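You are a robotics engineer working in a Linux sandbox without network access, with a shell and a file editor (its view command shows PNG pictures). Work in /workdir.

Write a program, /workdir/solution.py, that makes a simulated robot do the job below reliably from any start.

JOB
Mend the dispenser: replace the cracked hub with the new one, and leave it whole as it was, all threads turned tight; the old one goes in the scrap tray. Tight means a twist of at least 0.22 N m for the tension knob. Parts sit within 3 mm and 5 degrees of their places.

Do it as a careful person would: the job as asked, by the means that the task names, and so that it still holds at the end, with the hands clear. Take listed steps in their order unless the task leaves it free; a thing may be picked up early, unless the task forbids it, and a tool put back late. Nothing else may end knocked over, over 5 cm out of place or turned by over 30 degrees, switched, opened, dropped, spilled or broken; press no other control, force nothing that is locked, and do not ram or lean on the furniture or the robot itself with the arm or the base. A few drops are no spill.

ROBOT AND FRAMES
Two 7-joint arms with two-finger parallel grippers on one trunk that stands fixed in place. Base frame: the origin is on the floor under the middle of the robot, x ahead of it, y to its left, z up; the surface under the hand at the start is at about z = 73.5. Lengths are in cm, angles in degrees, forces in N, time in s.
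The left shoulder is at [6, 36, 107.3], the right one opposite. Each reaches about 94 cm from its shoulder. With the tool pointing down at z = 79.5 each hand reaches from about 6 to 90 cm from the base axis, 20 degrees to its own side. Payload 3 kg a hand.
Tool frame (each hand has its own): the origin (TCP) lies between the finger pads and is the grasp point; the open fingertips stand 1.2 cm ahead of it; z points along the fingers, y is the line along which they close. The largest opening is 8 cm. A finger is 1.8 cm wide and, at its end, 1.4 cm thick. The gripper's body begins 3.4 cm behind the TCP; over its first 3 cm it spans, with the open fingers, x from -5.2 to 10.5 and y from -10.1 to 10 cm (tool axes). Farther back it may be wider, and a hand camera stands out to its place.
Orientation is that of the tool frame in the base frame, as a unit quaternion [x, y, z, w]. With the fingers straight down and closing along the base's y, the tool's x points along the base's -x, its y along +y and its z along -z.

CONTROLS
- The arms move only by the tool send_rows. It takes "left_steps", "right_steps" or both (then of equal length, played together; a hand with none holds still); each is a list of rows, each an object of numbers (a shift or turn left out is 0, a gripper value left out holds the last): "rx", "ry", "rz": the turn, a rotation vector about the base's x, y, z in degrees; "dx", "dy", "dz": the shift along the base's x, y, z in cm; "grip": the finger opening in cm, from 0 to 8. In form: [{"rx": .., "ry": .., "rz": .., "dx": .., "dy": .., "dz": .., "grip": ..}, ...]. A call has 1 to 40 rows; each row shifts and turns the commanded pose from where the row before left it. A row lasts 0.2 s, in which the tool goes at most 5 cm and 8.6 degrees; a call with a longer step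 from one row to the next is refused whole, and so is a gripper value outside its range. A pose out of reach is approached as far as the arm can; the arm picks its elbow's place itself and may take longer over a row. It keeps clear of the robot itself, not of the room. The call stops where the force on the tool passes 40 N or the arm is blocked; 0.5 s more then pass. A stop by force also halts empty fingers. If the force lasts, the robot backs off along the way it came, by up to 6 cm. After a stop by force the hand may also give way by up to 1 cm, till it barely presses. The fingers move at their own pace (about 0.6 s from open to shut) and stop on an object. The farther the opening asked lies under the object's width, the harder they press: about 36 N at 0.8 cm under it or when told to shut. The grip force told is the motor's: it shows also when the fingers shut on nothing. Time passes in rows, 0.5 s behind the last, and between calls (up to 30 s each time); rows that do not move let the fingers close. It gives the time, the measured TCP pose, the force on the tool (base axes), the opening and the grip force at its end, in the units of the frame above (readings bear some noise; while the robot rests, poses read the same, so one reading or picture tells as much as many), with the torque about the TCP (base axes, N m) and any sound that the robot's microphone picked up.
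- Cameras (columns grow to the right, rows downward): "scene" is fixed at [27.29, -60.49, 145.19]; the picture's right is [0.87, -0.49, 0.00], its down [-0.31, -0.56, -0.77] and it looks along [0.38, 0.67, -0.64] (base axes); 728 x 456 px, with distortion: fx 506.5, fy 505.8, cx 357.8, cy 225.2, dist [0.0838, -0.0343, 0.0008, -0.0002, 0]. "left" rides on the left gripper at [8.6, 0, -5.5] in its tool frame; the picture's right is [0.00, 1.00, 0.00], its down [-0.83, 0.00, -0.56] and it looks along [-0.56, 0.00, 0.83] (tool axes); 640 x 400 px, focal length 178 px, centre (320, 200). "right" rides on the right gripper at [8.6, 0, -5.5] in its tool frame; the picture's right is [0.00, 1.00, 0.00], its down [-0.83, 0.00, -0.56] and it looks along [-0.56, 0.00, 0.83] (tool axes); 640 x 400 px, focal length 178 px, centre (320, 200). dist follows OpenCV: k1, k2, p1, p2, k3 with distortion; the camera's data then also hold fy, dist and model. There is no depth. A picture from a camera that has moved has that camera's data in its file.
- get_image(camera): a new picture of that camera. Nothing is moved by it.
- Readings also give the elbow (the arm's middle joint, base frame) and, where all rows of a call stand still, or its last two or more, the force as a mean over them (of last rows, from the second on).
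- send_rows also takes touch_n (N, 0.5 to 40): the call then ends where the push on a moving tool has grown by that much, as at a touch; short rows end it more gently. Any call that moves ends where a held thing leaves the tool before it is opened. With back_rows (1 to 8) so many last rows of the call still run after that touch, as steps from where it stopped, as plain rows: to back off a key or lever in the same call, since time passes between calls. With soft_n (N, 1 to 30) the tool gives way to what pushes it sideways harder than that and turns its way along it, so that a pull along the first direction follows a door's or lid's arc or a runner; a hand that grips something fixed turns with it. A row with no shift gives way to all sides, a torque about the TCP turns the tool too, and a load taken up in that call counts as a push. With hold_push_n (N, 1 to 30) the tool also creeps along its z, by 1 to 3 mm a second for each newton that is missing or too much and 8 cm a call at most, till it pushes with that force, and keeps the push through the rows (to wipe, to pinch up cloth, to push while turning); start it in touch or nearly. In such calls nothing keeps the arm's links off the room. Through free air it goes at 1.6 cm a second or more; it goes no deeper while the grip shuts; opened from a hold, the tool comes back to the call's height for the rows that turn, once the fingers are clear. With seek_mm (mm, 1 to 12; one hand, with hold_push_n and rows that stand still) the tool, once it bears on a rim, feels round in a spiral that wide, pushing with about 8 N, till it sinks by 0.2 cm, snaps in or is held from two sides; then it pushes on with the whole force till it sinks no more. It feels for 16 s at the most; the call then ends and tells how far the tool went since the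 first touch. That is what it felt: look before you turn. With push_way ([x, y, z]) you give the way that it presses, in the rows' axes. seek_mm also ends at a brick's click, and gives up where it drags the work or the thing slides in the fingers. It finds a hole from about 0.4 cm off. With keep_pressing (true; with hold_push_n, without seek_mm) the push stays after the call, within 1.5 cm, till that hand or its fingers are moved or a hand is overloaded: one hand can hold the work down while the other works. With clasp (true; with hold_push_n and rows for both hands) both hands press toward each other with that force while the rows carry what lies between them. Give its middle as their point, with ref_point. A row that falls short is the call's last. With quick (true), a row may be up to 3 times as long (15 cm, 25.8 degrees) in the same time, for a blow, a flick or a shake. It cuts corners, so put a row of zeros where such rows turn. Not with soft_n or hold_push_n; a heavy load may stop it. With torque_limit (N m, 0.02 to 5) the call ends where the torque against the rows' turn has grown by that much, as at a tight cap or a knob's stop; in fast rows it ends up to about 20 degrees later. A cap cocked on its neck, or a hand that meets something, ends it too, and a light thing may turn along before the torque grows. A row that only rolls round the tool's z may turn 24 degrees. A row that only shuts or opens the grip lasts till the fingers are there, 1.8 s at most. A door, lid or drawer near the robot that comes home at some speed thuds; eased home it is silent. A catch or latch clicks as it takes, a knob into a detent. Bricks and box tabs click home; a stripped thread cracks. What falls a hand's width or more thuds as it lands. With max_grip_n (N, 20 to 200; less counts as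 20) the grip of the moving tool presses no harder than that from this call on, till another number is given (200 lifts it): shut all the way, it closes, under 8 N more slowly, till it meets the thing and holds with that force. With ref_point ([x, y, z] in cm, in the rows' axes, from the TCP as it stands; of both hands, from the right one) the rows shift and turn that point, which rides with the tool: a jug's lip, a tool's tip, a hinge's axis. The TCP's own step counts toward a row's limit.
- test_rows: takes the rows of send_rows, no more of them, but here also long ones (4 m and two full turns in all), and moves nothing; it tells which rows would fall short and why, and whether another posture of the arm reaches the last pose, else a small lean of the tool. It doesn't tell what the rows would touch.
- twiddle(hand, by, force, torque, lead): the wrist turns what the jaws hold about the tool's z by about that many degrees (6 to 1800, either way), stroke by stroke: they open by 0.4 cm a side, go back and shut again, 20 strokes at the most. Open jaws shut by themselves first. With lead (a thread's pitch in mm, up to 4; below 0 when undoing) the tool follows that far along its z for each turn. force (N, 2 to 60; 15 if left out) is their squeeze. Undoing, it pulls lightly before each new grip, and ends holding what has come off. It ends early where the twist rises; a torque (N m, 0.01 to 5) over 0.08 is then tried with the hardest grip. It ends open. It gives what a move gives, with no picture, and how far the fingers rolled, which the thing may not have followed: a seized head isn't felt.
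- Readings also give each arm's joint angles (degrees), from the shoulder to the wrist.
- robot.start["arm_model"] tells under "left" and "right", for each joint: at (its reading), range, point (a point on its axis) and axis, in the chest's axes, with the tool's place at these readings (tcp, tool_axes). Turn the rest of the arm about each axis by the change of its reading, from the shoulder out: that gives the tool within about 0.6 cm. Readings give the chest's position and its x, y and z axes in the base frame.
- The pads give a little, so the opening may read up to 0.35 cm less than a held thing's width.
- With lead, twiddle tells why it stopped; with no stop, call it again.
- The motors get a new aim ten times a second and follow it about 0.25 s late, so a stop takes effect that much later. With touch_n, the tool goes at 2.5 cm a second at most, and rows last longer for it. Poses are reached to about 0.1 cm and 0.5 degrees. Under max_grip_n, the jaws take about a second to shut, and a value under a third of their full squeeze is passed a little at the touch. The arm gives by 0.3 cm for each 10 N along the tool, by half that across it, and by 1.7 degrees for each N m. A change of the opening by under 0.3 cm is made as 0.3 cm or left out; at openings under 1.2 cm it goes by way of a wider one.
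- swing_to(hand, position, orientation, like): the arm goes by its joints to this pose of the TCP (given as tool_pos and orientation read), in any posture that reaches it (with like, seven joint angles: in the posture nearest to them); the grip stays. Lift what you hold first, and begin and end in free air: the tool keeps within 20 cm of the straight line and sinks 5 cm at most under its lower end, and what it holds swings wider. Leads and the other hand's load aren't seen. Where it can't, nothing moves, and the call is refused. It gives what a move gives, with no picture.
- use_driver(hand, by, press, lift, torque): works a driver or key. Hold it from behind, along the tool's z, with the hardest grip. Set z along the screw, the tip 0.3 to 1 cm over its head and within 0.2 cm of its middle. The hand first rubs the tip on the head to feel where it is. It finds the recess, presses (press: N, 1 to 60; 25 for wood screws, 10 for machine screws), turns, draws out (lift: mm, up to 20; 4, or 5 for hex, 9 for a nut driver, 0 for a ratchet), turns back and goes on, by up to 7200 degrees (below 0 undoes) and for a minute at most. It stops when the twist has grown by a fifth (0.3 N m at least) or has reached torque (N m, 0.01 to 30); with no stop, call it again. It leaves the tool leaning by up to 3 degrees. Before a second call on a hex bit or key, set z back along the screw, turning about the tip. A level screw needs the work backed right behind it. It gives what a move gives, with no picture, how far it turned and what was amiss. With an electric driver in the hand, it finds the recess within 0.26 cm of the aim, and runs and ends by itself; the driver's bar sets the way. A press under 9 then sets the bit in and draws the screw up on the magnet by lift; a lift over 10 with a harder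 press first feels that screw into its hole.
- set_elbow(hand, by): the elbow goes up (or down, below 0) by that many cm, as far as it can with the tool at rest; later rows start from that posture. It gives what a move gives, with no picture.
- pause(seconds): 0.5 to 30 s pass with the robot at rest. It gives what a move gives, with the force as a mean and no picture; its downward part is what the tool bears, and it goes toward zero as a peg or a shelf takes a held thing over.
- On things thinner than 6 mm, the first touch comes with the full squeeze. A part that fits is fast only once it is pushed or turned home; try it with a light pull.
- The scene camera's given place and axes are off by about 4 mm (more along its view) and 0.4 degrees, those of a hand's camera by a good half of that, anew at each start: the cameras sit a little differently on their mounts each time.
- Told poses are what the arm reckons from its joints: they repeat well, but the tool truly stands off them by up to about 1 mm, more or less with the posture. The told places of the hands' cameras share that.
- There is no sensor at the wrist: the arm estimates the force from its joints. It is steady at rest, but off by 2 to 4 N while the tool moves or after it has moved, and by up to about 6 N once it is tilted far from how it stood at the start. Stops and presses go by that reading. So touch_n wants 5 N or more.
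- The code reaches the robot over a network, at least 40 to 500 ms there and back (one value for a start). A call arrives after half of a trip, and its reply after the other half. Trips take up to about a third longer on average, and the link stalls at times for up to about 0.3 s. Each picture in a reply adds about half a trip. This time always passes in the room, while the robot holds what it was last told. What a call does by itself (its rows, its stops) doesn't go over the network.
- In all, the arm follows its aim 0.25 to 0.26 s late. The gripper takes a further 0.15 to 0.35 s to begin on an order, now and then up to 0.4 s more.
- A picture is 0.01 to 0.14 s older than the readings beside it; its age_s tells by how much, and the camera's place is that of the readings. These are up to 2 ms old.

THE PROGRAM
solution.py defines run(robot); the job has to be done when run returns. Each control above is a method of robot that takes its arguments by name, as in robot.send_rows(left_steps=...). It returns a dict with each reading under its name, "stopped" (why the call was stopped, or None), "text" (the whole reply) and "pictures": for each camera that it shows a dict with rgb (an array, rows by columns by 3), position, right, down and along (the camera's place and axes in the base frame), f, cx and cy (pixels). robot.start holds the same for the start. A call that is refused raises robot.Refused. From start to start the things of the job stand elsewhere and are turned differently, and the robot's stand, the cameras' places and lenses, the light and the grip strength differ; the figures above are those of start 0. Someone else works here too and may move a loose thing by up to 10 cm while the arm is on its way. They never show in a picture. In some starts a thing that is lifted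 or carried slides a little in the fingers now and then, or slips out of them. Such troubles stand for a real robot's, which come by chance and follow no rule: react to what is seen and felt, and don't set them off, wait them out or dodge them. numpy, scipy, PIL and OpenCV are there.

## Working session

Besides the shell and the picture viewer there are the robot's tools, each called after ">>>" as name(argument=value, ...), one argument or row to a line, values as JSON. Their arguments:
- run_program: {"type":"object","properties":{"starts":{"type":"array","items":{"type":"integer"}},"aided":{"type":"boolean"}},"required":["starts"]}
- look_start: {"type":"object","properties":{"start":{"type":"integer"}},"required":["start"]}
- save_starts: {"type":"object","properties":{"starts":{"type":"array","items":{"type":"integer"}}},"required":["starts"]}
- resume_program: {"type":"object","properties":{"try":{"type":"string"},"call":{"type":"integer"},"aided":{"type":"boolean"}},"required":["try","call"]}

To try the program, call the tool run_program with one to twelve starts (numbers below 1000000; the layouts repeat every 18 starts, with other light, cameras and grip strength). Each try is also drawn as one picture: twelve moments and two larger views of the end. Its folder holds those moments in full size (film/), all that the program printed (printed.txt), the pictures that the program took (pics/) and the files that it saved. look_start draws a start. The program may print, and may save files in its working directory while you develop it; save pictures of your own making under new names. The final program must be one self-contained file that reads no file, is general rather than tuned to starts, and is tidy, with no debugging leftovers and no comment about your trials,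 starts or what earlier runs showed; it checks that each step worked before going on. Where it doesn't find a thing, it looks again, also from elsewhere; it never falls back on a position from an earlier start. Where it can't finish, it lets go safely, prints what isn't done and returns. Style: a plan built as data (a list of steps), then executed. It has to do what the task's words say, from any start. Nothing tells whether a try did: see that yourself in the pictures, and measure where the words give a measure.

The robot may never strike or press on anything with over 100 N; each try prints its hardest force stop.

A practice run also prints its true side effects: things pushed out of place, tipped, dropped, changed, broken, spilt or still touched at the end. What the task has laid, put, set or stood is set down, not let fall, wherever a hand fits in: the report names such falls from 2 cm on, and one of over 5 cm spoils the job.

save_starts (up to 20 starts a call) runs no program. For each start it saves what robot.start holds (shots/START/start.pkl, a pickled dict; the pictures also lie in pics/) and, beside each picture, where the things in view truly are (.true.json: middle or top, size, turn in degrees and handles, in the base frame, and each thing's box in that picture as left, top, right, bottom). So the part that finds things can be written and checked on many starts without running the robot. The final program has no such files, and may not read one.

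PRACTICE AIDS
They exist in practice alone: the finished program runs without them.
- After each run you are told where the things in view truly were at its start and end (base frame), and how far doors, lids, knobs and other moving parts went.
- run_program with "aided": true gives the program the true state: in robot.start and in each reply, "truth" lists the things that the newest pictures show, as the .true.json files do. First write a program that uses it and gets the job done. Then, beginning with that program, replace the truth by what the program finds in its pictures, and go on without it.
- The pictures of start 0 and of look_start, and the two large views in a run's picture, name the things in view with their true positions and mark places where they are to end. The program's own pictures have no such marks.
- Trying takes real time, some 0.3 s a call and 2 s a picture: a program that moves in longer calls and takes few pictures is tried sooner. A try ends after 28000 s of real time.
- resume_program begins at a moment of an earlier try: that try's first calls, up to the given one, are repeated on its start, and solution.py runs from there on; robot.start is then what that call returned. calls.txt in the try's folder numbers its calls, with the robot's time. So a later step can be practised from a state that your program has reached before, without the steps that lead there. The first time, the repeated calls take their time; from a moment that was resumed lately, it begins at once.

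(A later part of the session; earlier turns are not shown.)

```bash
cd /workdir; cat src/40_vision.py src/50_hand.py
```

```text
# ---------------------------------------------------------------- seeing

PALM_ROW = 345

# How much a pixel is like each colour, from its log ratios red/green (u) and blue/green (v) and its
# log brightness (w), all taken against the wood of the table.
COLOURS = {
    "wood": lambda u, v, w: ramp(-np.abs(u), -0.16, -0.08) * ramp(-np.abs(v), -0.2, -0.1),
    "blue": lambda u, v, w: ramp(v - u, 0.6, 0.9) * ramp(-u, 0.15, 0.3),
    "green": lambda u, v, w: ramp(-u - v, 0.08, 0.24) * ramp(-u, 0.15, 0.28),
    "yellow": lambda u, v, w: ramp(-v - 1.5 * np.maximum(u - 0.1, 0), 0.3, 0.55) * ramp(u, -0.25, -0.12),
    "orange": lambda u, v, w: ramp(u, 0.12, 0.24) * ramp(-v - 0.2 * u, -0.22, -0.1) * ramp(u + 0.2 * v, 0.02, 0.12),
    "red": lambda u, v, w: ramp(u, 0.15, 0.35) * ramp(v, -0.2, -0.05),
    "neutral": lambda u, v, w: ramp(v - u, 0.06, 0.19) * ramp(u - v, -0.85, -0.65) * ramp(u + v, -0.2, -0.1),
    "black": lambda u, v, w: COLOURS["neutral"](u, v, w) * ramp(-w, 0.15, 0.42),
    "grey": lambda u, v, w: COLOURS["neutral"](u, v, w) * ramp(w, -0.7, -0.5),
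    "pale": lambda u, v, w: COLOURS["neutral"](u, v, w) * ramp(w, -0.42, -0.22),
    "film": lambda u, v, w: np.maximum(COLOURS["green"](u, v, w), 0.6 * COLOURS["black"](u, v, w)),
    "paper": lambda u, v, w: ramp(v - u, 0.12, 0.24) * ramp(w, -0.45, -0.2),
}


class View:
    """A picture with its camera. The spheres are parts of the robot that may hide things."""

    def __init__(self, picture, camera, spheres, mount=np.zeros(6), fingers=np.zeros((0, 4))):
        self.camera, self.fingers = camera, fingers
        self.rgb = np.ascontiguousarray(picture["rgb"][:None if camera == "scene" else PALM_ROW], np.float32)
        self.size = np.array(self.rgb.shape[1::-1])
        self.focal = np.array([picture["f"], picture.get("fy", picture["f"])])
        self.centre = np.array([picture["cx"], picture["cy"]])
        self.dist = np.array(picture.get("dist", np.zeros(5)), float)
        self.told = camera_pose(picture)
        self.remount(mount)
        self.spheres = spheres[np.linalg.norm(spheres[:, :3] - self.eye, axis=1) > spheres[:, 3] + 2]
        self.maps = {}
        log = np.log(cv2.GaussianBlur(self.rgb, (0, 0), 0.7) + 8)
        tone = np.dstack([log[..., 0] - log[..., 1], log[..., 2] - log[..., 1], log.mean(2)])
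        self.tone = tone - self._wood(tone)

    def remount(self, mount):
        """Shift and turn the camera against its told pose, in its own axes."""
        pose = self.told.outer(Pose(mount[:3], turn(mount[3:])))
        self.eye, self.axes = pose.position, pose.axes

    def _wood(self, tone):
        grid = np.stack(np.meshgrid(np.arange(35.0, 100, 1.5), np.arange(-45.0, 60, 1.5), TABLE), -1).reshape(-1, 3)
        uv = self.project(grid)
        seen = self.sample(tone, uv[self.inside(uv)])
        wood = np.array([0.19, -0.33, 4.97], np.float32)
        for reach in (0.2, 0.12, 0.07):
            near = seen[np.linalg.norm(seen[:, :2] - wood[:2], axis=1) < reach]
            if len(near) > 30:
                wood = np.median(near, 0)
        return wood

    def like(self, colour):
        if colour not in self.maps:
            self.maps[colour] = COLOURS[colour](*np.moveaxis(self.tone, 2, 0)).astype(np.float32)
        return self.maps[colour]

    def like_thing(self, thing):
        """As like; in the tray, whose floor is a dark grey too, only a pale grey counts."""
        return self.like("pale" if (thing.colour, thing.place) == ("grey", "tray") else thing.colour)

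    def depth(self, points):
        return (points - self.eye) @ self.axes[:, 2]

    def project(self, points):
        local = (points - self.eye) @ self.axes
        xy = local[..., :2] / np.maximum(local[..., 2:], 1e-3)
        if self.dist.any():
            k1, k2, p1, p2, k3 = self.dist
            x, y = xy[..., 0], xy[..., 1]
            r2 = np.minimum(x * x + y * y, 1.2)
            gain = 1 + r2 * (k1 + r2 * (k2 + r2 * k3))
            xy = np.stack([x * gain + 2 * p1 * x * y + p2 * (r2 + 2 * x * x),
                           y * gain + 2 * p2 * x * y + p1 * (r2 + 2 * y * y)], -1)
        return np.where(local[..., 2:] > 0.3, xy * self.focal + self.centre, -9999.0)

    def hit(self, pixel, z):
        """Where the ray through a pixel comes down to height z, or None."""
        xy = cv2.undistortPoints(((pixel - self.centre) / self.focal).reshape(1, 1, 2), np.eye(3), self.dist).ravel()
        ray = self.axes @ [xy[0], xy[1], 1]
        reach = (z - self.eye[2]) / ray[2] if ray[2] < -0.05 else -1
        return self.eye + ray * reach if reach > 0 else None

    def inside(self, uv, margin=2):
        return np.all((uv > margin) & (uv < self.size - 1 - margin), -1)

    @staticmethod
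    def sample(image, uv):
        """Values of an image at pixels of any shape (..., 2)."""
        flat = np.ascontiguousarray(uv, np.float32).reshape(-1, 2)
        padded = np.zeros((len(flat) // 256 + 1, 256, 2), np.float32)
        padded.reshape(-1, 2)[:len(flat)] = flat
        out = cv2.remap(image, padded, None, cv2.INTER_LINEAR, borderMode=cv2.BORDER_REPLICATE)
        return out.reshape((-1,) + image.shape[2:])[:len(flat)].reshape(uv.shape[:-1] + image.shape[2:])

    def hull(self, points):
        """Corners of the outline of a convex piece, as points and as pixels."""
        points = points[self.depth(points) > 0.5]
        if len(points) < 3:
            return None
        uv = self.project(points)
        order = cv2.convexHull(uv.astype(np.float32), returnPoints=False).ravel()
        return (points[order], uv[order]) if len(order) > 2 else None

    def hidden(self, points, middle, others):
        """Which points, of a thing with that middle, lie outside the picture or behind something."""
        uv = self.project(points)
        out = ~self.inside(uv)
        rays, reach = unit(points - self.eye), np.linalg.norm(points - self.eye, axis=1)
        for spheres, limit in ((self.spheres, reach[:, None]), (self.fingers, np.inf)):
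            to = spheres[:, :3] - self.eye
            along = rays @ to.T
            out |= ((along > 0) & (along < limit) & ((to * to).sum(1) - along ** 2 < spheres[:, 3] ** 2)).any(1)
        for other in others:
            if isinstance(other, Leaflet):
                out |= other.screens(self.eye, points)
            elif not (isinstance(other, Tray) and other.holds(middle)):
                for piece in other.blockers():
                    nearer = np.linalg.norm(piece.mean(0) - self.eye) < np.linalg.norm(middle - self.eye)
                    hull = self.hull(piece) if nearer else None
                    if hull is not None:
                        out |= (beyond(hull[1], uv) < 1.5) & (points[:, 2] < piece[:, 2].max() - 0.05)
        return out

    def outline(self, thing, count=72):
        """Points along a thing's outline, with their pixels, outward normals and their piece's middle pixel."""
        hulls = [h for h in map(self.hull, thing.surfaces()) if h is not None]
        found = [(np.zeros((0, 3)),) + (np.zeros((0, 2)),) * 3]
        for hull in hulls:
            points, uv = (np.vstack([a, a[:1]]) for a in hull)
            edges = np.diff(uv, axis=0)
            lengths = np.linalg.norm(edges, axis=1) + 1e-9
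            ends = np.cumsum(lengths)
            marks = (np.arange(count) + 0.5) / count * ends[-1]
            k = np.searchsorted(ends, marks)
            spots = points[k + 1] + (points[k] - points[k + 1]) * ((ends[k] - marks) / lengths[k])[:, None]
            pixels, middle = self.project(spots), (uv.min(0) + uv.max(0)) / 2
            normals = unit(edges[k, ::-1] * [1, -1])
            keep = np.ones(count, bool)
            for other in hulls:
                if other is not hull:
                    keep &= beyond(other[1], pixels) > 0.5
            found.append((spots[keep], pixels[keep], normals[keep], np.tile(middle, (keep.sum(), 1))))
        return [np.vstack(column) for column in zip(*found)]

    def match(self, thing, others):
        """How well a thing at its pose matches the picture (1 at best), and how much this view counts."""
        points, uv, normals, middles = self.outline(thing, 36)
        if len(points) < 8:
            return 0.0, 0.0
        seen = ~self.hidden(points, thing.middle, others)
        width = self.focal[0] * 2 * thing.radius / max(self.depth(thing.middle), 1)
        if seen.mean() < 0.3 or width < 7:
            return 0.0, 0.0
        like, uv, normals, middles = self.like_thing(thing), uv[seen], normals[seen], middles[seen]
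        within = self.sample(like, np.array([middles + (uv - middles) * k for k in (0.55, 0.8)])).mean()
        around = self.sample(like, uv + normals * (2 + 0.1 * width)).mean()
        return float(within - around), float(seen.mean() ** 2 * min(width / 25, 2))

    def edges(self, thing, others, reach, with_bore=False):
        """Edges near a thing's outline: its points, their normals, the edge pixels and their weights."""
        points, uv, normals, _ = self.outline(thing)
        is_bore = np.zeros(len(points), bool)
        if with_bore and thing.bore and thing.axis @ unit(self.eye - thing.point(thing.height)) > 0.3:
            rim = lathe((thing.bore, thing.height))[::2] @ thing.axes.T + thing.position
            pixels = self.project(rim)
            across = unit((np.roll(pixels, 1, 0) - np.roll(pixels, -1, 0))[:, ::-1] * [1, -1])
            across *= np.sign(((pixels.mean(0) - pixels) * across).sum(1))[:, None]
            points, uv, normals = np.vstack([points, rim]), np.vstack([uv, pixels]), np.vstack([normals, across])
            is_bore = np.r_[is_bore, np.ones(len(rim), bool)]
        keep = ~self.hidden(points, thing.middle, others)
        points, uv, normals, is_bore = points[keep], uv[keep], normals[keep], is_bore[keep]
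        steps = np.arange(-reach - 3, reach + 3.1, 0.5)
        lines = uv[:, None] + normals[:, None] * steps[:, None]
        colour, like = self.sample(self.rgb, lines), self.sample(self.like_thing(thing), lines)
        face = colour[is_bore, :3].mean(1, keepdims=True)
        change = np.linalg.norm(colour[is_bore] - face, axis=2) / (np.linalg.norm(face, axis=2) + 30)
        like[is_bore] = np.minimum.accumulate(1 - ramp(change, 0.05, 0.17), axis=1)
        spots = np.arange(6, len(steps) - 6)
        drop = sum(like[:, spots - k] - like[:, spots + k] for k in (2, 3, 4, 5)) / 4
        slope = np.linalg.norm(colour[:, spots + 1] - colour[:, spots - 1], axis=2)
        best = np.argmax(np.maximum(drop, 0) * np.sqrt(slope) * np.exp(-0.5 * (steps[spots] / reach) ** 2), 1)
        rows = np.arange(len(points))
        window = colour[rows[:, None], spots[best, None] + np.arange(-4, 5)]
        gain = np.maximum(np.einsum("nkc,nc->nk", np.diff(window, axis=1), window[:, -1] - window[:, 0]), 0) ** 2
        offset = steps[spots[best]] + (gain @ np.arange(-1.75, 1.8, 0.5)) / (gain.sum(1) + 1e-9)
        return points, normals, uv + normals * offset[:, None], ramp(drop[rows, best], 0.15, 0.55)

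    def misfit(self, points, normals, pixels):
        """Pixels by which the edges lie beyond the points, and the gradient of that for a shift of each point."""
        uv = self.project(points)
        gradient = np.stack([((self.project(points + d) - uv) * normals).sum(1) for d in np.eye(3) * 0.01], 1) * 100
        return ((pixels - uv) * normals).sum(1), gradient

    def blobs(self, thing):
        """Where the thing's middle would be for each patch of its colour that has about its size."""
        mask = cv2.morphologyEx((self.like_thing(thing) > 0.5).astype(np.uint8), cv2.MORPH_OPEN, np.ones((2, 2), np.uint8))
        count, _, stats, centres = cv2.connectedComponentsWithStats(mask)
        out = []
        for k in np.flatnonzero(stats[:, 4] > 12):
            point = self.hit(centres[k] - 0.5, TABLE + min(thing.height / 2, thing.radius)) if k else None
            if point is not None:
                area = stats[k, 4] * (self.depth(point) / self.focal[0]) ** 2
                if 0.2 < area / (thing.radius * (2.4 * thing.radius + 1.2 * thing.height)) < 4:
                    out.append(point)
        return out


def camera_pose(picture):
    axes = np.column_stack([picture["right"], picture["down"], picture["along"]])
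    return Pose(picture["position"], Rotation.from_matrix(axes).as_matrix())


def beyond(corners, uv):
    """About how many pixels each of uv lies outside a convex outline (below 0 inside)."""
    normals = unit((np.roll(corners, -1, 0) - corners)[:, ::-1] * [1, -1])
    return (uv @ normals.T - (corners * normals).sum(1)).max(1)


def match(thing, views, others):
    """The match of a thing over several views, and how much they count together."""
    scores, weights = np.array([v.match(thing, others) for v in views]).T
    return float(scores @ weights / (weights.sum() + 1e-9)), float(weights.sum())


def fit(thing, views, others, slack, play=2.0, frame=np.eye(3), pivot=None, with_bore=False):
    """A copy of the thing, moved so that its outline lies on the edges in the views, and the share that does.

    slack: how far it may be expected to be shifted along (cm) and turned about (degrees) the frame's axes;
    play: how far off (cm) its outline may be at first; pivot: the height on its axis about which it turns.
    """
    spread = np.r_[slack[:3], np.radians(slack[3:]), 0.4 * bool(thing.spins), 0.3] + 1e-5

    def refine(pose):
        moved, share = np.zeros(8), 0.0
        for share_of_play in (1, 1, 0.6, 0.35, 0.2, 0.1, 0, 0):
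            centre = pose.point(pose.height / 2 if pivot is None else pivot)
            normal, right, good, count = np.diag(spread ** -2), -moved / spread ** 2, 0.0, 1e-9
            for view in views:
                reach = int(np.clip(share_of_play * play * view.focal[0] / max(view.depth(centre), 3), 2, 30))
                points, normals, pixels, weights = view.edges(pose, others, reach, with_bore and reach < 9)
                if len(points) < 6:
                    continue
                miss, gradient = view.misfit(points, normals, pixels)
                miss -= moved[7]
                lever = np.cross(points - centre, gradient)
                rows = np.column_stack([gradient @ frame, lever @ frame, lever @ pose.axis, np.ones(len(miss))])
                good, count = good + np.sum((weights > 0.3) * np.exp(-0.3 * miss ** 2)), count + len(miss)
                weights = weights / (1 + (miss / (0.35 * reach)) ** 2) * (0.2 if view.camera == "scene" else 1)
                normal, right = normal + (rows.T * weights) @ rows, right + (rows.T * weights) @ miss
            step = np.linalg.solve(normal, right)
            moved, share = moved + step, good / count
            spin = turn(frame @ step[3:6] + pose.axis * step[6])
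            pose = pose.at(centre + frame @ step[:3] + spin @ (pose.position - centre), spin @ pose.axes)
        return pose, share

    starts = [thing.at(thing.position, thing.axes @ turn(UP * np.radians(spin))) for spin in thing.spins or [0]]
    return max(map(refine, starts), key=lambda result: result[1])


def settle(thing, views, others, play=2.0):
    """Fit a thing that stands or lies on a level surface."""
    return fit(thing, views, others, (3, 3, 0, 0, 0, 25 if 10 < thing.tilt < 170 else 0), play)[0]


def fit_held(part, view, tool):
    """Fit a part between the jaws, where it can slide and pivot but hardly move along the line of closing.

    It is taken to have stayed as it was unless another pose fits clearly better.
    """
    pivot = np.clip((tool.position - part.position) @ part.axis, 0, part.height)
    still = fit(part, [view], [], (0.2, 0.1, 0.2, 0.5, 1, 0.5), 0.25, tool.axes, pivot, True)
    slid = [fit(part.at(part.position + UP * z), [view], [], (0.6, 0.15, 0.6, 1, 6, 1), 1.0, tool.axes, pivot, True)
            for z in (0, -0.8, 0.8)]
    best = max(slid, key=lambda result: result[1])
    return best if best[1] > still[1] + 0.06 else still


def fit_mount(groups, views, others, doubt):
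    """The shift and turn of a camera on its mount with which its views agree on where some things stand.

    The things of a group stand on one axis, which may be as far as doubt (cm) from where it is believed to be.
    """
    marks = [(g, thing) for g, group in enumerate(groups) for thing in group]
    spread = np.r_[[0.3] * 3, np.radians([0.35] * 3), [0.03] * 3 * len(views), [doubt] * 2 * len(groups), [0.3] * len(marks)]
    state = np.zeros(len(spread))
    for reach in (12, 8, 5, 3, 2, 2):
        normal, right = np.diag(spread ** -2), -state / spread ** 2
        for i, view in enumerate(views):
            view.remount(state[:6])
            stray = slice(6 + 3 * i, 9 + 3 * i)
            view.eye = view.eye + state[stray]
            for k, (g, thing) in enumerate(marks):
                shift, blur = 6 + 3 * len(views) + 2 * g + np.arange(2), k - len(marks)
                thing = thing.at(thing.position + [*state[shift], 0])
                points, normals, pixels, weights = view.edges(thing, [o for o in others if o.name != thing.name], reach)
                miss, gradient = view.misfit(points, normals, pixels)
                miss -= state[blur]
                rows = np.zeros((len(miss), len(state)))
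                rows[:, :3], rows[:, stray] = -gradient @ view.axes, -gradient
                rows[:, 3:6] = -np.cross(points - view.eye, gradient) @ view.axes
                rows[:, shift], rows[:, blur] = gradient[:, :2], 1
                weights = weights / (1 + (miss / (0.3 * reach)) ** 2)
                normal, right = normal + (rows.T * weights) @ rows, right + (rows.T * weights) @ miss
        state = state + np.linalg.solve(normal, right)
    for view in views:
        view.remount(state[:6])
    return state[:6]


def find_leaflet(leaflet, views):
    """The leaflet where the views show paper inside its edges, wood in front and its blue disc, or None."""
    def on_board(across, up):
        return np.column_stack([np.multiply(up, leaflet.LEAN), across, np.multiply(up, leaflet.TOP)])

    span, rise = np.linspace(-20, 20, 14), np.linspace(0.03, 0.4, 4)
    probes = [("paper", on_board(np.tile(span, 3), np.repeat([0.025, 0.45, 0.86], 14)), 1.0),
              ("paper", on_board(np.repeat([-20.2, 20.2], 4), np.tile(rise, 2)), 0.5),
              ("wood", np.array([[x, y, 0] for x in (-1.2, -3) for y in span]), 1.0),
              ("wood", np.array([[x, y, 0] for x in (0, 2) for y in (-22.5, 22.5)]), 0.5),
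              ("blue", on_board([-15.2, -15.2, -11.8, -18.6], [0.09, 0.33, 0.21, 0.21]), 0.7)]

    def score(poses):
        cos, sin = np.cos(np.radians(poses[:, 2:])), np.sin(np.radians(poses[:, 2:]))
        total = np.zeros(len(poses))
        for colour, (x, y, z), weight in ((c, p.T, w) for c, p, w in probes):
            points = np.stack([poses[:, :1] + cos * x - sin * y, poses[:, 1:2] + sin * x + cos * y, 0 * cos + z + TABLE], -1)
            for view in views:
                uv = view.project(points)
                total += weight * (view.sample(view.like(colour), uv) * view.inside(uv)).mean(1)
        return total / len(views) / sum(p[2] for p in probes)

    def grid(*axes):
        return np.stack(np.meshgrid(*axes), -1).reshape(-1, 3)

    poses = grid(np.arange(50.0, 115, 2), np.arange(-50.0, 60, 3), np.arange(-30.0, 31, 6))
    for size in (1.0, 0.4):
        scores = np.concatenate([score(chunk) for chunk in np.array_split(poses, len(poses) // 4000 + 1)])
        around = grid(*[np.arange(-2, 3) * size * k for k in (1, 1.3, 2.5)])
        poses = (poses[np.argsort(-scores)[:8], None] + around).reshape(-1, 3)
    scores = score(poses)
    x, y, yaw = poses[np.argmax(scores)]
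    return leaflet.at([x, y, TABLE], turn(UP * np.radians(yaw))) if scores.max() > 0.35 else None


def find(thing, views, others):
    """The thing lying anywhere on the table, the foot or the tray in any of its resting poses, or None."""
    spots = []
    for view in views:
        for spot in view.blobs(thing):
            screened = any(isinstance(o, Leaflet) and o.screens(view.eye, spot[None])[0] for o in others)
            if 25 < spot[0] < 125 and abs(spot[1]) < 85 and not screened and all(np.linalg.norm(spot - s) > 1.5 for s in spots):
                spots.append(spot)
    guesses = []
    for spot in spots:
        floor = max([TABLE] + [other.floor(spot) for other in others if isinstance(thing, Part)])
        poses = [thing.resting(spot, tilt, azimuth, floor) for tilt in thing.rests for azimuth in azimuths_of(thing, tilt)]
        scores = [match(p, views, others) for p in poses[:1] + poses[1::4]]
        if max(s for s, _ in scores) > 0.15:
            guesses.append((max(s * min(w, 1) for s, w in scores), poses))
    guesses.sort(key=lambda g: -g[0])
    fitted = [best_pose(poses, views, others) for _, poses in guesses[:3]]
    fitted = [f for f in fitted if f[1] > 0.5]
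    return max(fitted, key=lambda f: f[1])[0] if fitted else None


def azimuths_of(thing, tilt):
    if isinstance(thing, Tray) or tilt == 90:
        return range(0, 180, 30)
    return [0] if tilt in (0, 180) else range(0, 360, 30)


def best_pose(poses, views, others):
    """Of several poses of a thing, the one that fits the views best, and its match."""
    poses = sorted(poses, key=lambda p: -match(p, views, others)[0])
    level = [p for p in poses[3:] if not 10 < p.tilt < 170 and not isinstance(p, Tray)]
    results = []
    for pose in poses[:3] + level:
        pose = settle(pose, views, others)
        score, weight = match(pose, views, others)
        share = fit(pose, views, others, np.zeros(6), 0)[1]
        results.append((score + share + 0.08 * (pose.tilt < 10), pose, score * min(1, weight / 0.4)))
    return max(results, key=lambda r: r[0])[1:]


# ---------------------------------------------------------------- driving a hand

class Trouble(Exception):
    """Something went otherwise than it should have."""


class Hand:
    """One arm with its gripper, and the part that it holds.

    rest: the pose and posture in which it waits; shunned: poses that it has failed to reach;
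    clear: whether its fingers are away from any part, so that it may rise straight up.
    """

    CAMERA = Pose([8.56, 0, -5.47], np.column_stack([[0, 1, 0], unit([-0.8268, 0, -0.5625]), unit([-0.5625, 0, 0.8268])]))

    def __init__(self, robot, side):
        start = robot.start
        self.robot, self.side = robot, side
        self.arm = Arm(start["arm_model"][side], np.array(start["chest position"]), start["chest axes"])
        self._read(start)
        self.home, self.aim = self.q, self.pose
        self.rest, self.shunned = (self.pose, self.q), []
        self.load, self.grasp, self.held_width = None, None, 0.0
        self.parked, self.clear = False, True

    def _read(self, reply):
        self.q = np.array(reply[f"{self.side}_joint angles"])
        self.pose = Pose(reply[f"{self.side}_tool_pos"], Rotation.from_quat(reply[f"{self.side}_orientation"]).as_matrix())
        self.width = reply[f"{self.side}_gripper_width"]

    def _call(self, control, **arguments):
        try:
            reply = getattr(self.robot, control)(**arguments)
        except self.robot.Refused as refusal:
            self.aim = self.pose
            raise Trouble(f"{control} was refused: {refusal}") from None
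        self._read(reply)
        self.parked = False
        shift, degrees = self.aim.distance_to(self.pose)
        self.aim = self.pose if reply["stopped"] or shift > 0.2 or degrees > 1.2 else self.aim.towards(self.pose, 0.4)
        return reply

    def fail(self, pose, what):
        self.shunned.append(pose)
        raise Trouble(f"the {self.side} arm {what}")

    def spheres(self):
        return np.vstack([self.arm.body(self.q)[0], self.pose.place(hand_spheres(self.width))])

    def take_pose_from(self, picture):
        """The camera's told pose is steadier than the tool's reading."""
        self.pose = camera_pose(picture).outer(self.CAMERA.inner(Pose(np.zeros(3), np.eye(3))))
        self.aim = self.aim.towards(self.pose, 0.6)

    def move(self, *poses, step=2.5, degrees=6.0, grip=None, **limits):
        """Go in straight lines through the poses; returns whether one of the limits ended the move."""
        path, last = [], self.aim
        for pose in poses:
            path += [last] * (2 * bool(path)) + last.steps_to(pose, step, degrees)
            last = pose
        for first in range(0, len(path), 40):
            rows = []
            for pose in path[first:first + 40]:
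                shift, spin = self.aim.way_to(pose)
                rows.append(dict(zip(("dx", "dy", "dz", "rx", "ry", "rz"), np.r_[shift, np.degrees(spin)].tolist())))
                self.aim = pose
            if grip is not None:
                rows[0]["grip"] = float(min(grip, 8))
            stopped = self._call("send_rows", **{f"{self.side}_steps": rows}, **limits)["stopped"]
            if stopped and "left the tool" in stopped:
                self._call("pause", seconds=1)
                self.check_hold()
                raise Trouble(f"the load of the {self.side} hand has shifted")
            self.check_hold()
            if stopped:
                return True if limits else self.fail(self.pose, f"was {stopped}")
            shift, angle = self.pose.distance_to(pose)
            if shift > 1 or angle > 4:
                self.fail(pose, "fell short of its aim")
        return False

    def roll_to(self, wrist):
        """Roll the tool about its own axis until the last joint reads that angle."""
        by = np.radians(wrist - self.q[6]) * np.sign(self.arm.axes[6] @ self.arm.tool[:, 2])
        self.move(*[Pose(self.aim.position, self.aim.axes @ turn(UP * by * share)) for share in (0.5, 1)], degrees=8)

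    def swing(self, pose, q):
        self.shunned.append(pose)
        stopped = self._call("swing_to", hand=self.side, position=pose.position.tolist(),
                             orientation=Rotation.from_matrix(pose.axes).as_quat().tolist(), like=q.tolist())["stopped"]
        if stopped:
            raise Trouble(f"the {self.side} arm was {stopped}")
        self.shunned.pop()

    def twiddle(self, by, torque, lead):
        return self._call("twiddle", hand=self.side, by=by, force=30, torque=torque, lead=lead)

    def grip(self, width):
        self._call("send_rows", **{f"{self.side}_steps": [{"grip": float(min(width, 8))}]})

    def hold(self, part, width):
        """Shut the jaws on a part that should be that wide."""
        self.grip(0)
        if abs(self.width - width) > 0.55:
            raise Trouble(f"the jaws shut to {self.width:.1f} cm instead of {width:.1f} cm on the {part.name}")
        self.load, self.grasp, self.held_width = part, self.pose.inner(part.pose), self.width
        part.place = "hand"

    def check_hold(self):
        if self.load is None:
            return
        part = self.load
        part.adopt(self.pose.outer(self.grasp))
        if self.width < self.held_width - 1.2:
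            self.load, part.place = None, "lost"
            raise Trouble(f"the {part.name} has slipped out of the jaws")

    def release(self, place):
        self.load.place, self.load = place, None
        self.grip(self.held_width + 2)
```

```bash
cd /workdir; cat src/60_bench.py src/70_planner.py
```

```text
# ---------------------------------------------------------------- what is known of the table

class Bench:
    """The hands and the things, kept up to date from pictures."""

    def __init__(self, robot):
        self.robot = robot
        self.hands = [Hand(robot, side) for side in ("left", "right")]
        self.things = make_things()
        self.mounts = {camera: np.zeros(6) for camera in ("scene", "left", "right")}
        self.rod_azimuth = None
        self.leaflet, self.foot, self.tray, self.scrap, self.roll, self.plug, self.knob = (
            self.things[name] for name in ("leaflet", "foot", "tray", "cracked hub", "roll", "plug", "knob"))

    def partner(self, hand):
        return next(other for other in self.hands if other is not hand)

    def view(self, camera, picture=None):
        picture = picture or self.robot.get_image(camera=camera)["pictures"][camera]
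        spheres, fingers = [], np.zeros((0, 4))
        for hand in self.hands:
            if hand.side == camera:
                hand.take_pose_from(picture)
                hand.check_hold()
                fingers = hand.pose.place(finger_spheres(hand.width))
            else:
                spheres.append(hand.spheres())
        self.restack()
        return View(picture, camera, np.vstack(spheres), self.mounts[camera], fingers)

    def seated(self, part):
        """A copy of a part at its place on the rod."""
        return part.at(self.foot.point(part.seat), np.eye(3)).on("rod")

    def restack(self):
        """Let the parts follow what bears them."""
        for part in self.things.values():
            if part.place == "rod" and self.foot.position is not None:
                part.position = self.foot.point(part.seat)
        if self.plug.place == "roll" and self.roll.position is not None:
            self.plug.adopt(Pose(self.roll.point(Plug.IN_ROLL), self.roll.axes))

    def bearer(self, thing):
        """The roll for the plug that sits in it, else the thing itself."""
        return self.roll if thing.place == "roll" else thing

    def face(self, thing):
        """What shows the pose of a thing best: for the roll, the plug that covers it."""
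        return self.plug if thing is self.roll and self.plug.place == "roll" else thing

    def others(self, *things):
        """Every thing of known pose but these."""
        names = [t.name for t in things] + [self.face(t).name for t in things]
        return [t for t in self.things.values()
                if t.position is not None and self.bearer(t).place != "lost" and t.name not in names]

    def stack(self):
        return [self.foot] + [t for t in self.things.values() if self.bearer(t).place == "rod"]

    def follow(self, thing, fitted):
        """Move a thing as its face has to move to come to the fitted pose."""
        thing.adopt(fitted.pose.outer(self.face(thing).pose.inner(thing.pose)))
        self.restack()

    def shows(self, thing, views):
        """Whether the views show a thing right at its pose; None if they can't tell."""
        score, weight = match(thing, views, self.others(thing))
        return score > 0.35 if weight > 0.15 else None

    def confirm(self, thing, views, play=2.0):
        """Whether the views show a resting thing about where it is believed to be; None if they can't tell.

        If they do, its pose is refined.
        """
        face, others = self.face(thing), self.others(thing)
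        if match(face, views, others)[1] < 0.15:
            return None
        fitted = settle(face, views, others, play)
        if match(fitted, views, others)[0] < 0.4:
            return False
        self.follow(thing, fitted)
        return True

    def locate(self, thing, views):
        """A copy of a thing where the views show it, be that on the rod, in the tray or on the table, or None."""
        if thing is self.leaflet:
            return find_leaflet(thing, views)
        others = self.others(thing, *(self.stack() if thing is self.foot else []))
        if not isinstance(thing, Part):
            return find(thing.on("table"), views, others)
        if self.foot.position is not None and self.shows(self.seated(self.face(thing)), views):
            return self.seated(thing)
        if thing is self.scrap:
            found = find(thing.on("tray"), views, others)
            if found is not None and self.tray.holds(found.middle):
                return found
        return find(thing.on("table"), views, others)

    def search(self, thing, views, reach=np.inf):
        """Look for a thing within reach of where it was; returns whether it was found."""
        found = self.locate(thing, views)
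        if found is None or thing.position is not None and np.linalg.norm(found.middle - thing.middle) > reach:
            return False
        if found.tilt == 90 and thing.position is not None and found.axis @ (found.middle - thing.middle) < 0:
            found = found.reversed()
        thing.adopt(found)
        thing.place = found.place
        self.restack()
        if thing is self.roll and thing.place == "table":
            self.check_plug(views)
        return True

    def check_plug(self, views):
        """See at which end of the roll the plug is, if it is still in it."""
        roll, plug = self.roll, self.plug
        if plug.place != "roll":
            return
        ends = [roll.at(roll.position)] + [roll.reversed()] * (roll.tilt > 10)
        plugs = [settle(plug.at(end.point(Plug.IN_ROLL), end.axes), views, self.others(roll), 1.0) for end in ends]
        scores, weights = np.array([match(p, views, self.others(roll)) for p in plugs]).T
        best = np.argmax(scores)
        roll.adopt(ends[best])
        if scores[best] < 0.4 and weights.min() > 0.15:
            plug.place = "lost"
        self.restack()

    def review(self, views):
        """Follow up the things on the table that are no longer where they were; returns those that moved."""
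        moved = []
        for thing in self.others(self.leaflet):
            if thing.place != "table":
                continue
            score, weight = match(self.face(thing), views, self.others(thing))
            before = thing.middle
            if weight > 0.3 and score < 0.45 and not self.confirm(thing, views):
                self.search(thing, views, 14)
            if np.linalg.norm(thing.middle - before) > 1.5:
                print(f"The {thing.name} has been moved.")
                moved.append(thing)
        return moved

    def measure_load(self, hand, view):
        """Find how the part sits in the jaws now; returns whether that has changed much.

        The cracked hub needs no exact aim and shows too poorly in the hand's shadow.
        """
        part, face, before = hand.load, self.face(hand.load), hand.grasp
        if part is self.scrap:
            return False
        fitted, share = fit_held(face, view, hand.pose)
        if share > 0.4:
            self.follow(part, fitted)
            hand.grasp = hand.pose.inner(part.pose)
        elif face is not part and self.shows(face, [view]) is False:
            face.place = "lost"
            return True
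        shift = np.linalg.norm(hand.grasp.position - before.position)
        return shift > 0.5 or angle_between(hand.grasp.axes[:, 2], before.axes[:, 2]) > 3

    def can_twiddle(self, held):
        """Whether the knob, held at that pose in the tool frame, would turn true with the wrist."""
        off = held.position + held.axes[:, 2] * self.knob.fitting.height
        return angle_between(held.axes[:, 2], -UP) < 4 and np.hypot(off[0], off[1]) < 0.22 and abs(off[2]) < 0.6


# ---------------------------------------------------------------- planning moves

Pick = namedtuple("Pick", "cost hand grasp pose q_hover q_lifted")
Put = namedtuple("Put", "cost route spot")

BACK = 6.0


def squeeze(gap, least, ample):
    """A cost that is 0 with ample room, 1 with the least that will do, and infinite below that."""
    return np.where(gap < least, np.inf, ramp(-gap, -ample, -least) ** 2)


def gap(spheres, things):
    """The least room between each set of spheres (..., count, 4) and the things."""
    gaps = [(t.distance(spheres[..., :3]) - spheres[..., 3]).min(-1) for t in things]
    return np.min(gaps, 0) if gaps else np.full(spheres.shape[:-2], 99.0)


def headroom(spheres):
    return (spheres[..., 2] - spheres[..., 3]).min(-1) - TABLE


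def grasp_pose(part, grasp, azimuth):
    """The tool's pose for a grasp, lifted where the hand would else meet the table."""
    lean = np.degrees(np.arctan2(part.axis @ heading(azimuth), part.axis[2]))
    axes = tool_axes(azimuth, (grasp.angle - lean + 180) % 360 - 180)
    pose = Pose(part.point(grasp.height) - axes[:, 2] * grasp.ahead, axes)
    return pose.shifted(UP * max(0, 0.17 - headroom(pose.place(hand_spheres(8)))))


def holding_pose(held, target, azimuth):
    """The tool's pose that brings a part, held at a pose in the tool frame, to the target."""
    axis = held.axes[:, 2]
    lean = np.arctan2(target.axis @ heading(azimuth), target.axis[2])
    axes = tool_axes(azimuth, np.degrees(np.arctan2(axis[0], -axis[2]) - lean))
    axes = turn_between(axes @ axis, target.axis) @ axes
    return Pose(target.position - axes @ held.position, axes)


def grasp_options(part, fitting):
    """Pairs of a grasp and an azimuth from which to take the part."""
    level = not 10 < part.tilt < 170
    azimuths = np.arange(-180, 180, 15) if level else bearing(part.axis) + np.array([0, 180])
    if fitting:
        return [(part.fitting, azimuth) for azimuth in azimuths]
    height, width = (part.fitting.height, part.fitting.width) if part.tilt < 10 else part.waist
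    return [(Grasp((tilt + np.degrees(np.arctan2(part.axis @ heading(azimuth), part.axis[2])) + 180) % 360 - 180,
                   height, 0.2, width), azimuth) for azimuth in azimuths for tilt in (-24, -12, 0, 15, 30, 42)]


class Planner:
    """Finds ways for one hand, and for the part that it is to move, among the things as they are known."""

    # The least room that will do, the room that is ample, and the leeway given once a part is held.
    ROOMS = np.array([
        (3, 25, 2.5),  # degrees from a joint to its end
        (32, 60, 4),  # bend of the elbow
        (3.5, 9, 0.7),  # from the arm to the rest of the robot
        (1, 6, 0.5),  # from the arm to things and the table
        (0.8, 4, 0.4),  # from the hand to things
        (0, 1e-3, 0.25),  # from the hand to the table and to the things that it has to come near
        (0.8, 2, 0.4),  # from the held part to things
    ])

    def __init__(self, bench, hand, part=None, ignored=()):
        self.bench, self.hand, self.arm, self.part = bench, hand, hand.arm, part
        self.own = [part, bench.face(part)] if part else []
        self.things = bench.others(*self.own, *ignored)
        self.stack = [t for t in bench.stack() if t in self.things]
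        other = bench.partner(hand)
        body = other.arm.body(other.rest[1])
        self.robot = np.vstack([self.arm.column(), other.arm.column(), body[0], other.arm.bulk(body, Pose.stack(other.rest[:1]))[0, -4:]])
        self.least = self.ROOMS[:, 0].copy()
        if hand.load is not None:
            now = self.rooms(hand.q[None], Pose.stack([hand.pose]))[:3, 0]
            self.least -= self.ROOMS[:, 2]
            self.least[:3] = np.minimum(self.least[:3], now - 0.2)

    def rooms(self, q, poses, opening=8.0, load=None, tight=()):
        """The room of each kind in ROOMS that postures leave."""
        body, hand = self.arm.body(q), poses.place(hand_spheres(opening))
        bulk = self.arm.bulk(body, poses)[:, :, None]
        loose = [t for t in self.things if t not in tight]
        return np.array([
            self.arm.slack(q), q[:, 3],
            (np.linalg.norm(bulk[..., :3] - self.robot[:, :3], axis=-1) - bulk[..., 3] - self.robot[:, 3]).min((1, 2)),
            np.minimum(gap(body, self.things), headroom(body)),
            gap(hand, loose), np.minimum(gap(hand, tight), headroom(hand)),
            gap(hand, []) if load is None else gap(poses.place(load), loose)])

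    def strain(self, q, poses, **carrying):
        """The cost of postures: of their lack of room, and of their likeness to those that have failed."""
        cost = squeeze(self.rooms(q, poses, **carrying), self.least[:, None], self.ROOMS[:, 1:2]).sum(0)
        for pose in self.hand.shunned:
            shift, angle = poses.distance_to(pose)
            cost += 1.5 * ramp(-shift, -12, -4) * ramp(-angle, -50, -15)
        return cost

    def follow(self, q, route, leaving=False, **carrying):
        """The postures at the end of routes that are followed by rows, and the worst strain on the way.

        With leaving, the first leg rises from where the hand already is, and may lack room.
        """
        q, cost = np.array(np.broadcast_to(q, (len(route[0].position), 7))), np.zeros(len(route[0].position))
        for leg, (start, end) in enumerate(zip(route, route[1:])):
            for poses in start.steps_to(end, 2.5, 10):
                live = np.isfinite(cost)
                if live.any():
                    before = q[live]
                    q[live], miss = self.arm.solve(before, poses[live], 2)
                    jump = np.abs(q[live] - before).max(1)
                    strain = np.minimum(self.strain(q[live], poses[live], **carrying), 3 if leaving and leg == 0 else np.inf)
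                    cost[live] = np.maximum(cost[live], strain + squeeze(-miss, -0.3, -0.1) + squeeze(-jump, -25, -14))
        return q, cost

    def postures(self, poses, **carrying):
        """Comfortable postures for poses, and their strain."""
        q, miss = self.arm.solve(np.tile(self.hand.home, (len(poses.position), 1)), poses, 26, 0.3)
        return q, self.strain(q, poses, **carrying) + squeeze(-miss, -0.3, -0.1)

    def best_pose(self, poses, dislike=None):
        """The best of some poses, with the posture in which to come down to it, or None."""
        poses = Pose.stack(poses)
        q, cost = self.postures(poses)
        q_hover, way = self.follow(q, [poses, poses.raised_to(HOVER)])
        cost = np.maximum(cost, way) + (dislike(self.arm.body(q)) if dislike else 0)
        best = np.argmin(cost)
        return (poses[best], q_hover[best]) if np.isfinite(cost[best]) else None

    def can_swing(self, start, end):
        q = np.linspace(start, end, 30)
        poses = self.arm.pose(q)
        spheres = np.concatenate([self.arm.body(q), poses.place(hand_spheres(8))], 1)
        return min(gap(spheres, self.things).min(), headroom(spheres).min()) > 2.5

    def load_shape(self, held):
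        """Spheres in the tool frame that cover the part, with the plug if that rides in it."""
        return np.vstack([held.outer(self.part.pose.inner(t.pose)).place(t.spheres()) for t in self.own])

    def lifted(self, poses):
        """Where a grasp ends once the part is off the rod or off the table."""
        return poses.shifted(UP * (ROD_TIP + 2 - self.part.seat if self.part.place == "rod" else 5))

    def off_side(self, azimuths):
        """Side grasps at the rod keep to one azimuth, so that what is left of the camera's errors cancels."""
        if self.part.fitting.angle < 30 or self.bench.rod_azimuth is None:
            return 0.0
        return 0.006 * np.minimum(np.abs((azimuths - self.bench.rod_azimuth + 180) % 360 - 180), 60)

    def picks(self, fitting):
        """The best few ways to take the part where it is, for each angle of grasp; the best first."""
        part, foot = self.part, self.bench.foot
        options = grasp_options(part, fitting)
        poses = Pose.stack([grasp_pose(part, *option) for option in options])
        tight = self.own + (self.stack if foot.floor(part.middle) > TABLE else [])
        opening = min(8, options[0][0].width + 3.5)
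        q, cost = self.postures(poses, opening=opening, tight=tight)
        live = np.flatnonzero(np.isfinite(cost))
        if not live.size:
            return []
        poses, q, cost = poses[live], q[live], cost[live]
        near = poses.backed(BACK)
        q_hover, way_in = self.follow(q, [poses, near, near.raised_to(HOVER)], opening=opening, tight=tight)
        q_lifted, way_out = self.follow(q, [poses, self.lifted(poses)], opening=opening, tight=[t for t in tight if t not in self.own])
        cost = np.max([cost, way_in, way_out], 0) + 0.1 * np.abs(q - self.hand.home).mean(1) / 30
        cost += self.off_side(np.array([options[k][1] for k in live])) if part.place == "rod" else 0
        cost += 0 if fitting else 0.3 * (1 + poses.axes[:, 2, 2])
        picks = []
        for k in np.argsort(cost)[:np.isfinite(cost).sum()]:
            grasp = options[live[k]][0]
            if sum(abs(pick.grasp.angle - grasp.angle) < 3 for pick in picks) < (3 if fitting else 1):
                picks.append(Pick(cost[k], self.hand, grasp, poses[k], q_hover[k], q_lifted[k]))
        return picks

    def put_on_rod(self, q, start, held, width):
        """The best way from a pose to the part's seat: past a look at the foot, over the tip and down."""
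        foot, part = self.bench.foot, self.part
        seat = self.bench.seated(part)
        azimuths = start.azimuth + np.arange(-150, 151, 15)
        ends = Pose.stack([holding_pose(held, seat, azimuth) for azimuth in azimuths])
        over = ends.shifted(UP * (ROD_TIP + 2 - part.seat))
        sight = over
        if part.fitting.angle > 30:
            sight = Pose.stack([Pose(at_height(foot.position - 14 * heading(a), TABLE + 15), tool_axes(a, 48)) for a in azimuths])
        starts = Pose.stack([start] * len(azimuths))
        best = None
        high = Pose(sight.raised_to(over.position[0, 2]).position, over.axes)
        extra = 0.002 * np.abs(azimuths - start.azimuth) + self.off_side(azimuths)
        for level in (sight.position[0, 2], over.position[0, 2]):
            route = [starts, starts.raised_to(level), sight.raised_to(level), sight, high, over]
            put = self.finish(q, route, ends, self.stack, held, width, extra)
            if put and (best is None or put.cost + 0.3 < best.cost):
                best = put._replace(spot=seat)
        return best

    def put_down(self, q, start, held, width, spots, floor=TABLE, tight=()):
        """The best way from a pose to set the part down, as upright as can be, on one of the spots (point, cost)."""
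        part, axis = self.part, held.axes[:, 2]
        angle = np.degrees(np.arctan2(axis[0], -axis[2]))
        leans = {part.topple * share: part.topple * abs(share) / 60 for share in (-1, -1 / 3, 0, 1 / 3, 1)}
        leans.update({np.copysign(rest, angle): 1 + rest / 60 for rest in part.rests[1:] if rest < part.tilt - 20})
        options = [(part.resting(spot, lean, azimuth, floor), azimuth, cost + extra + 0.002 * abs(azimuth - start.azimuth))
                   for spot, cost in spots for lean, extra in leans.items() if -30 < angle - lean < 85
                   for azimuth in start.azimuth + np.arange(-150, 151, 30)]
        if not options:
            return None
        ends = Pose.stack([holding_pose(held, target, azimuth) for target, azimuth, _ in options])
        extra = np.array([option[2] for option in options])
        keep = np.argsort(extra + self.postures(ends, opening=width, tight=tight)[1])[:40]
        ends, starts, best = ends[keep], Pose.stack([start] * len(keep)), None
        for rise in (5, ROD_TIP + 2):
            above = ends.shifted(UP * rise)
            level = np.maximum(above.position[:, 2], start.position[2])
            route = [starts, starts.raised_to(level), above.raised_to(level), ends.shifted(UP * 5)]
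            put = self.finish(q, route, ends, tight, held, width, extra[keep])
            if put and (best is None or put.cost + 0.3 < best.cost):
                best = put._replace(spot=options[keep[put.spot]][0])
        return best

    def finish(self, q, route, ends, tight, held, width, extra):
        """The best of some routes, each continued down to its end pose and away from there with open jaws."""
        load, away = self.load_shape(held), ends.backed(BACK)
        q, carry = self.follow(q, route, self.hand.load is not None, opening=width, load=load)
        q, lower = self.follow(q, [route[-1], ends], opening=width, load=load, tight=tight)
        q, leave = self.follow(q, [ends, away, away.raised_to(HOVER)], opening=min(8, width + 2), tight=tight)
        cost = np.max([carry, lower, leave], 0) + extra
        best = np.argmin(cost)
        return Put(cost[best], [poses[best] for poses in route[1:] + [ends]], best) if np.isfinite(cost[best]) else None

    def free_spots(self, spots, lanes, fitting):
        """The best of some spots, with their costs, for the part to stand free and for this hand to take it again."""
        part = self.part
        columns = np.array([[0, 0, z, part.radius] for z in (1, part.height)]) + np.pad(spots, ((0, 0), (0, 1)))[:, None]
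        cost = 2 * squeeze(gap(columns, self.things), 3, 13) + np.linalg.norm((spots - part.middle)[:, :2], axis=1) / 60
        for lane in lanes:
            room = np.linalg.norm(columns[:, :, None, :3] - lane[:, :3], axis=3) - lane[:, 3] - part.radius
            cost += 3 * ramp(-room.min((1, 2)), -5, -1)
        keep = np.argsort(cost)[:70]
        grasp = part.fitting if fitting else part.fitting._replace(angle=0)
        poses = Pose.stack([grasp_pose(part.resting(spots[k]), grasp, a) for k in keep for a in range(-180, 180, 30)])
        q, strain = self.postures(poses)
        strain = np.maximum(strain, self.follow(q, [poses, poses.backed(BACK)])[1])
        cost = cost[keep] + np.sort(strain.reshape(len(keep), -1))[:, :2].mean(1)
        return [(spots[keep[k]], cost[k]) for k in np.argsort(cost)[:8] if np.isfinite(cost[k])]
```

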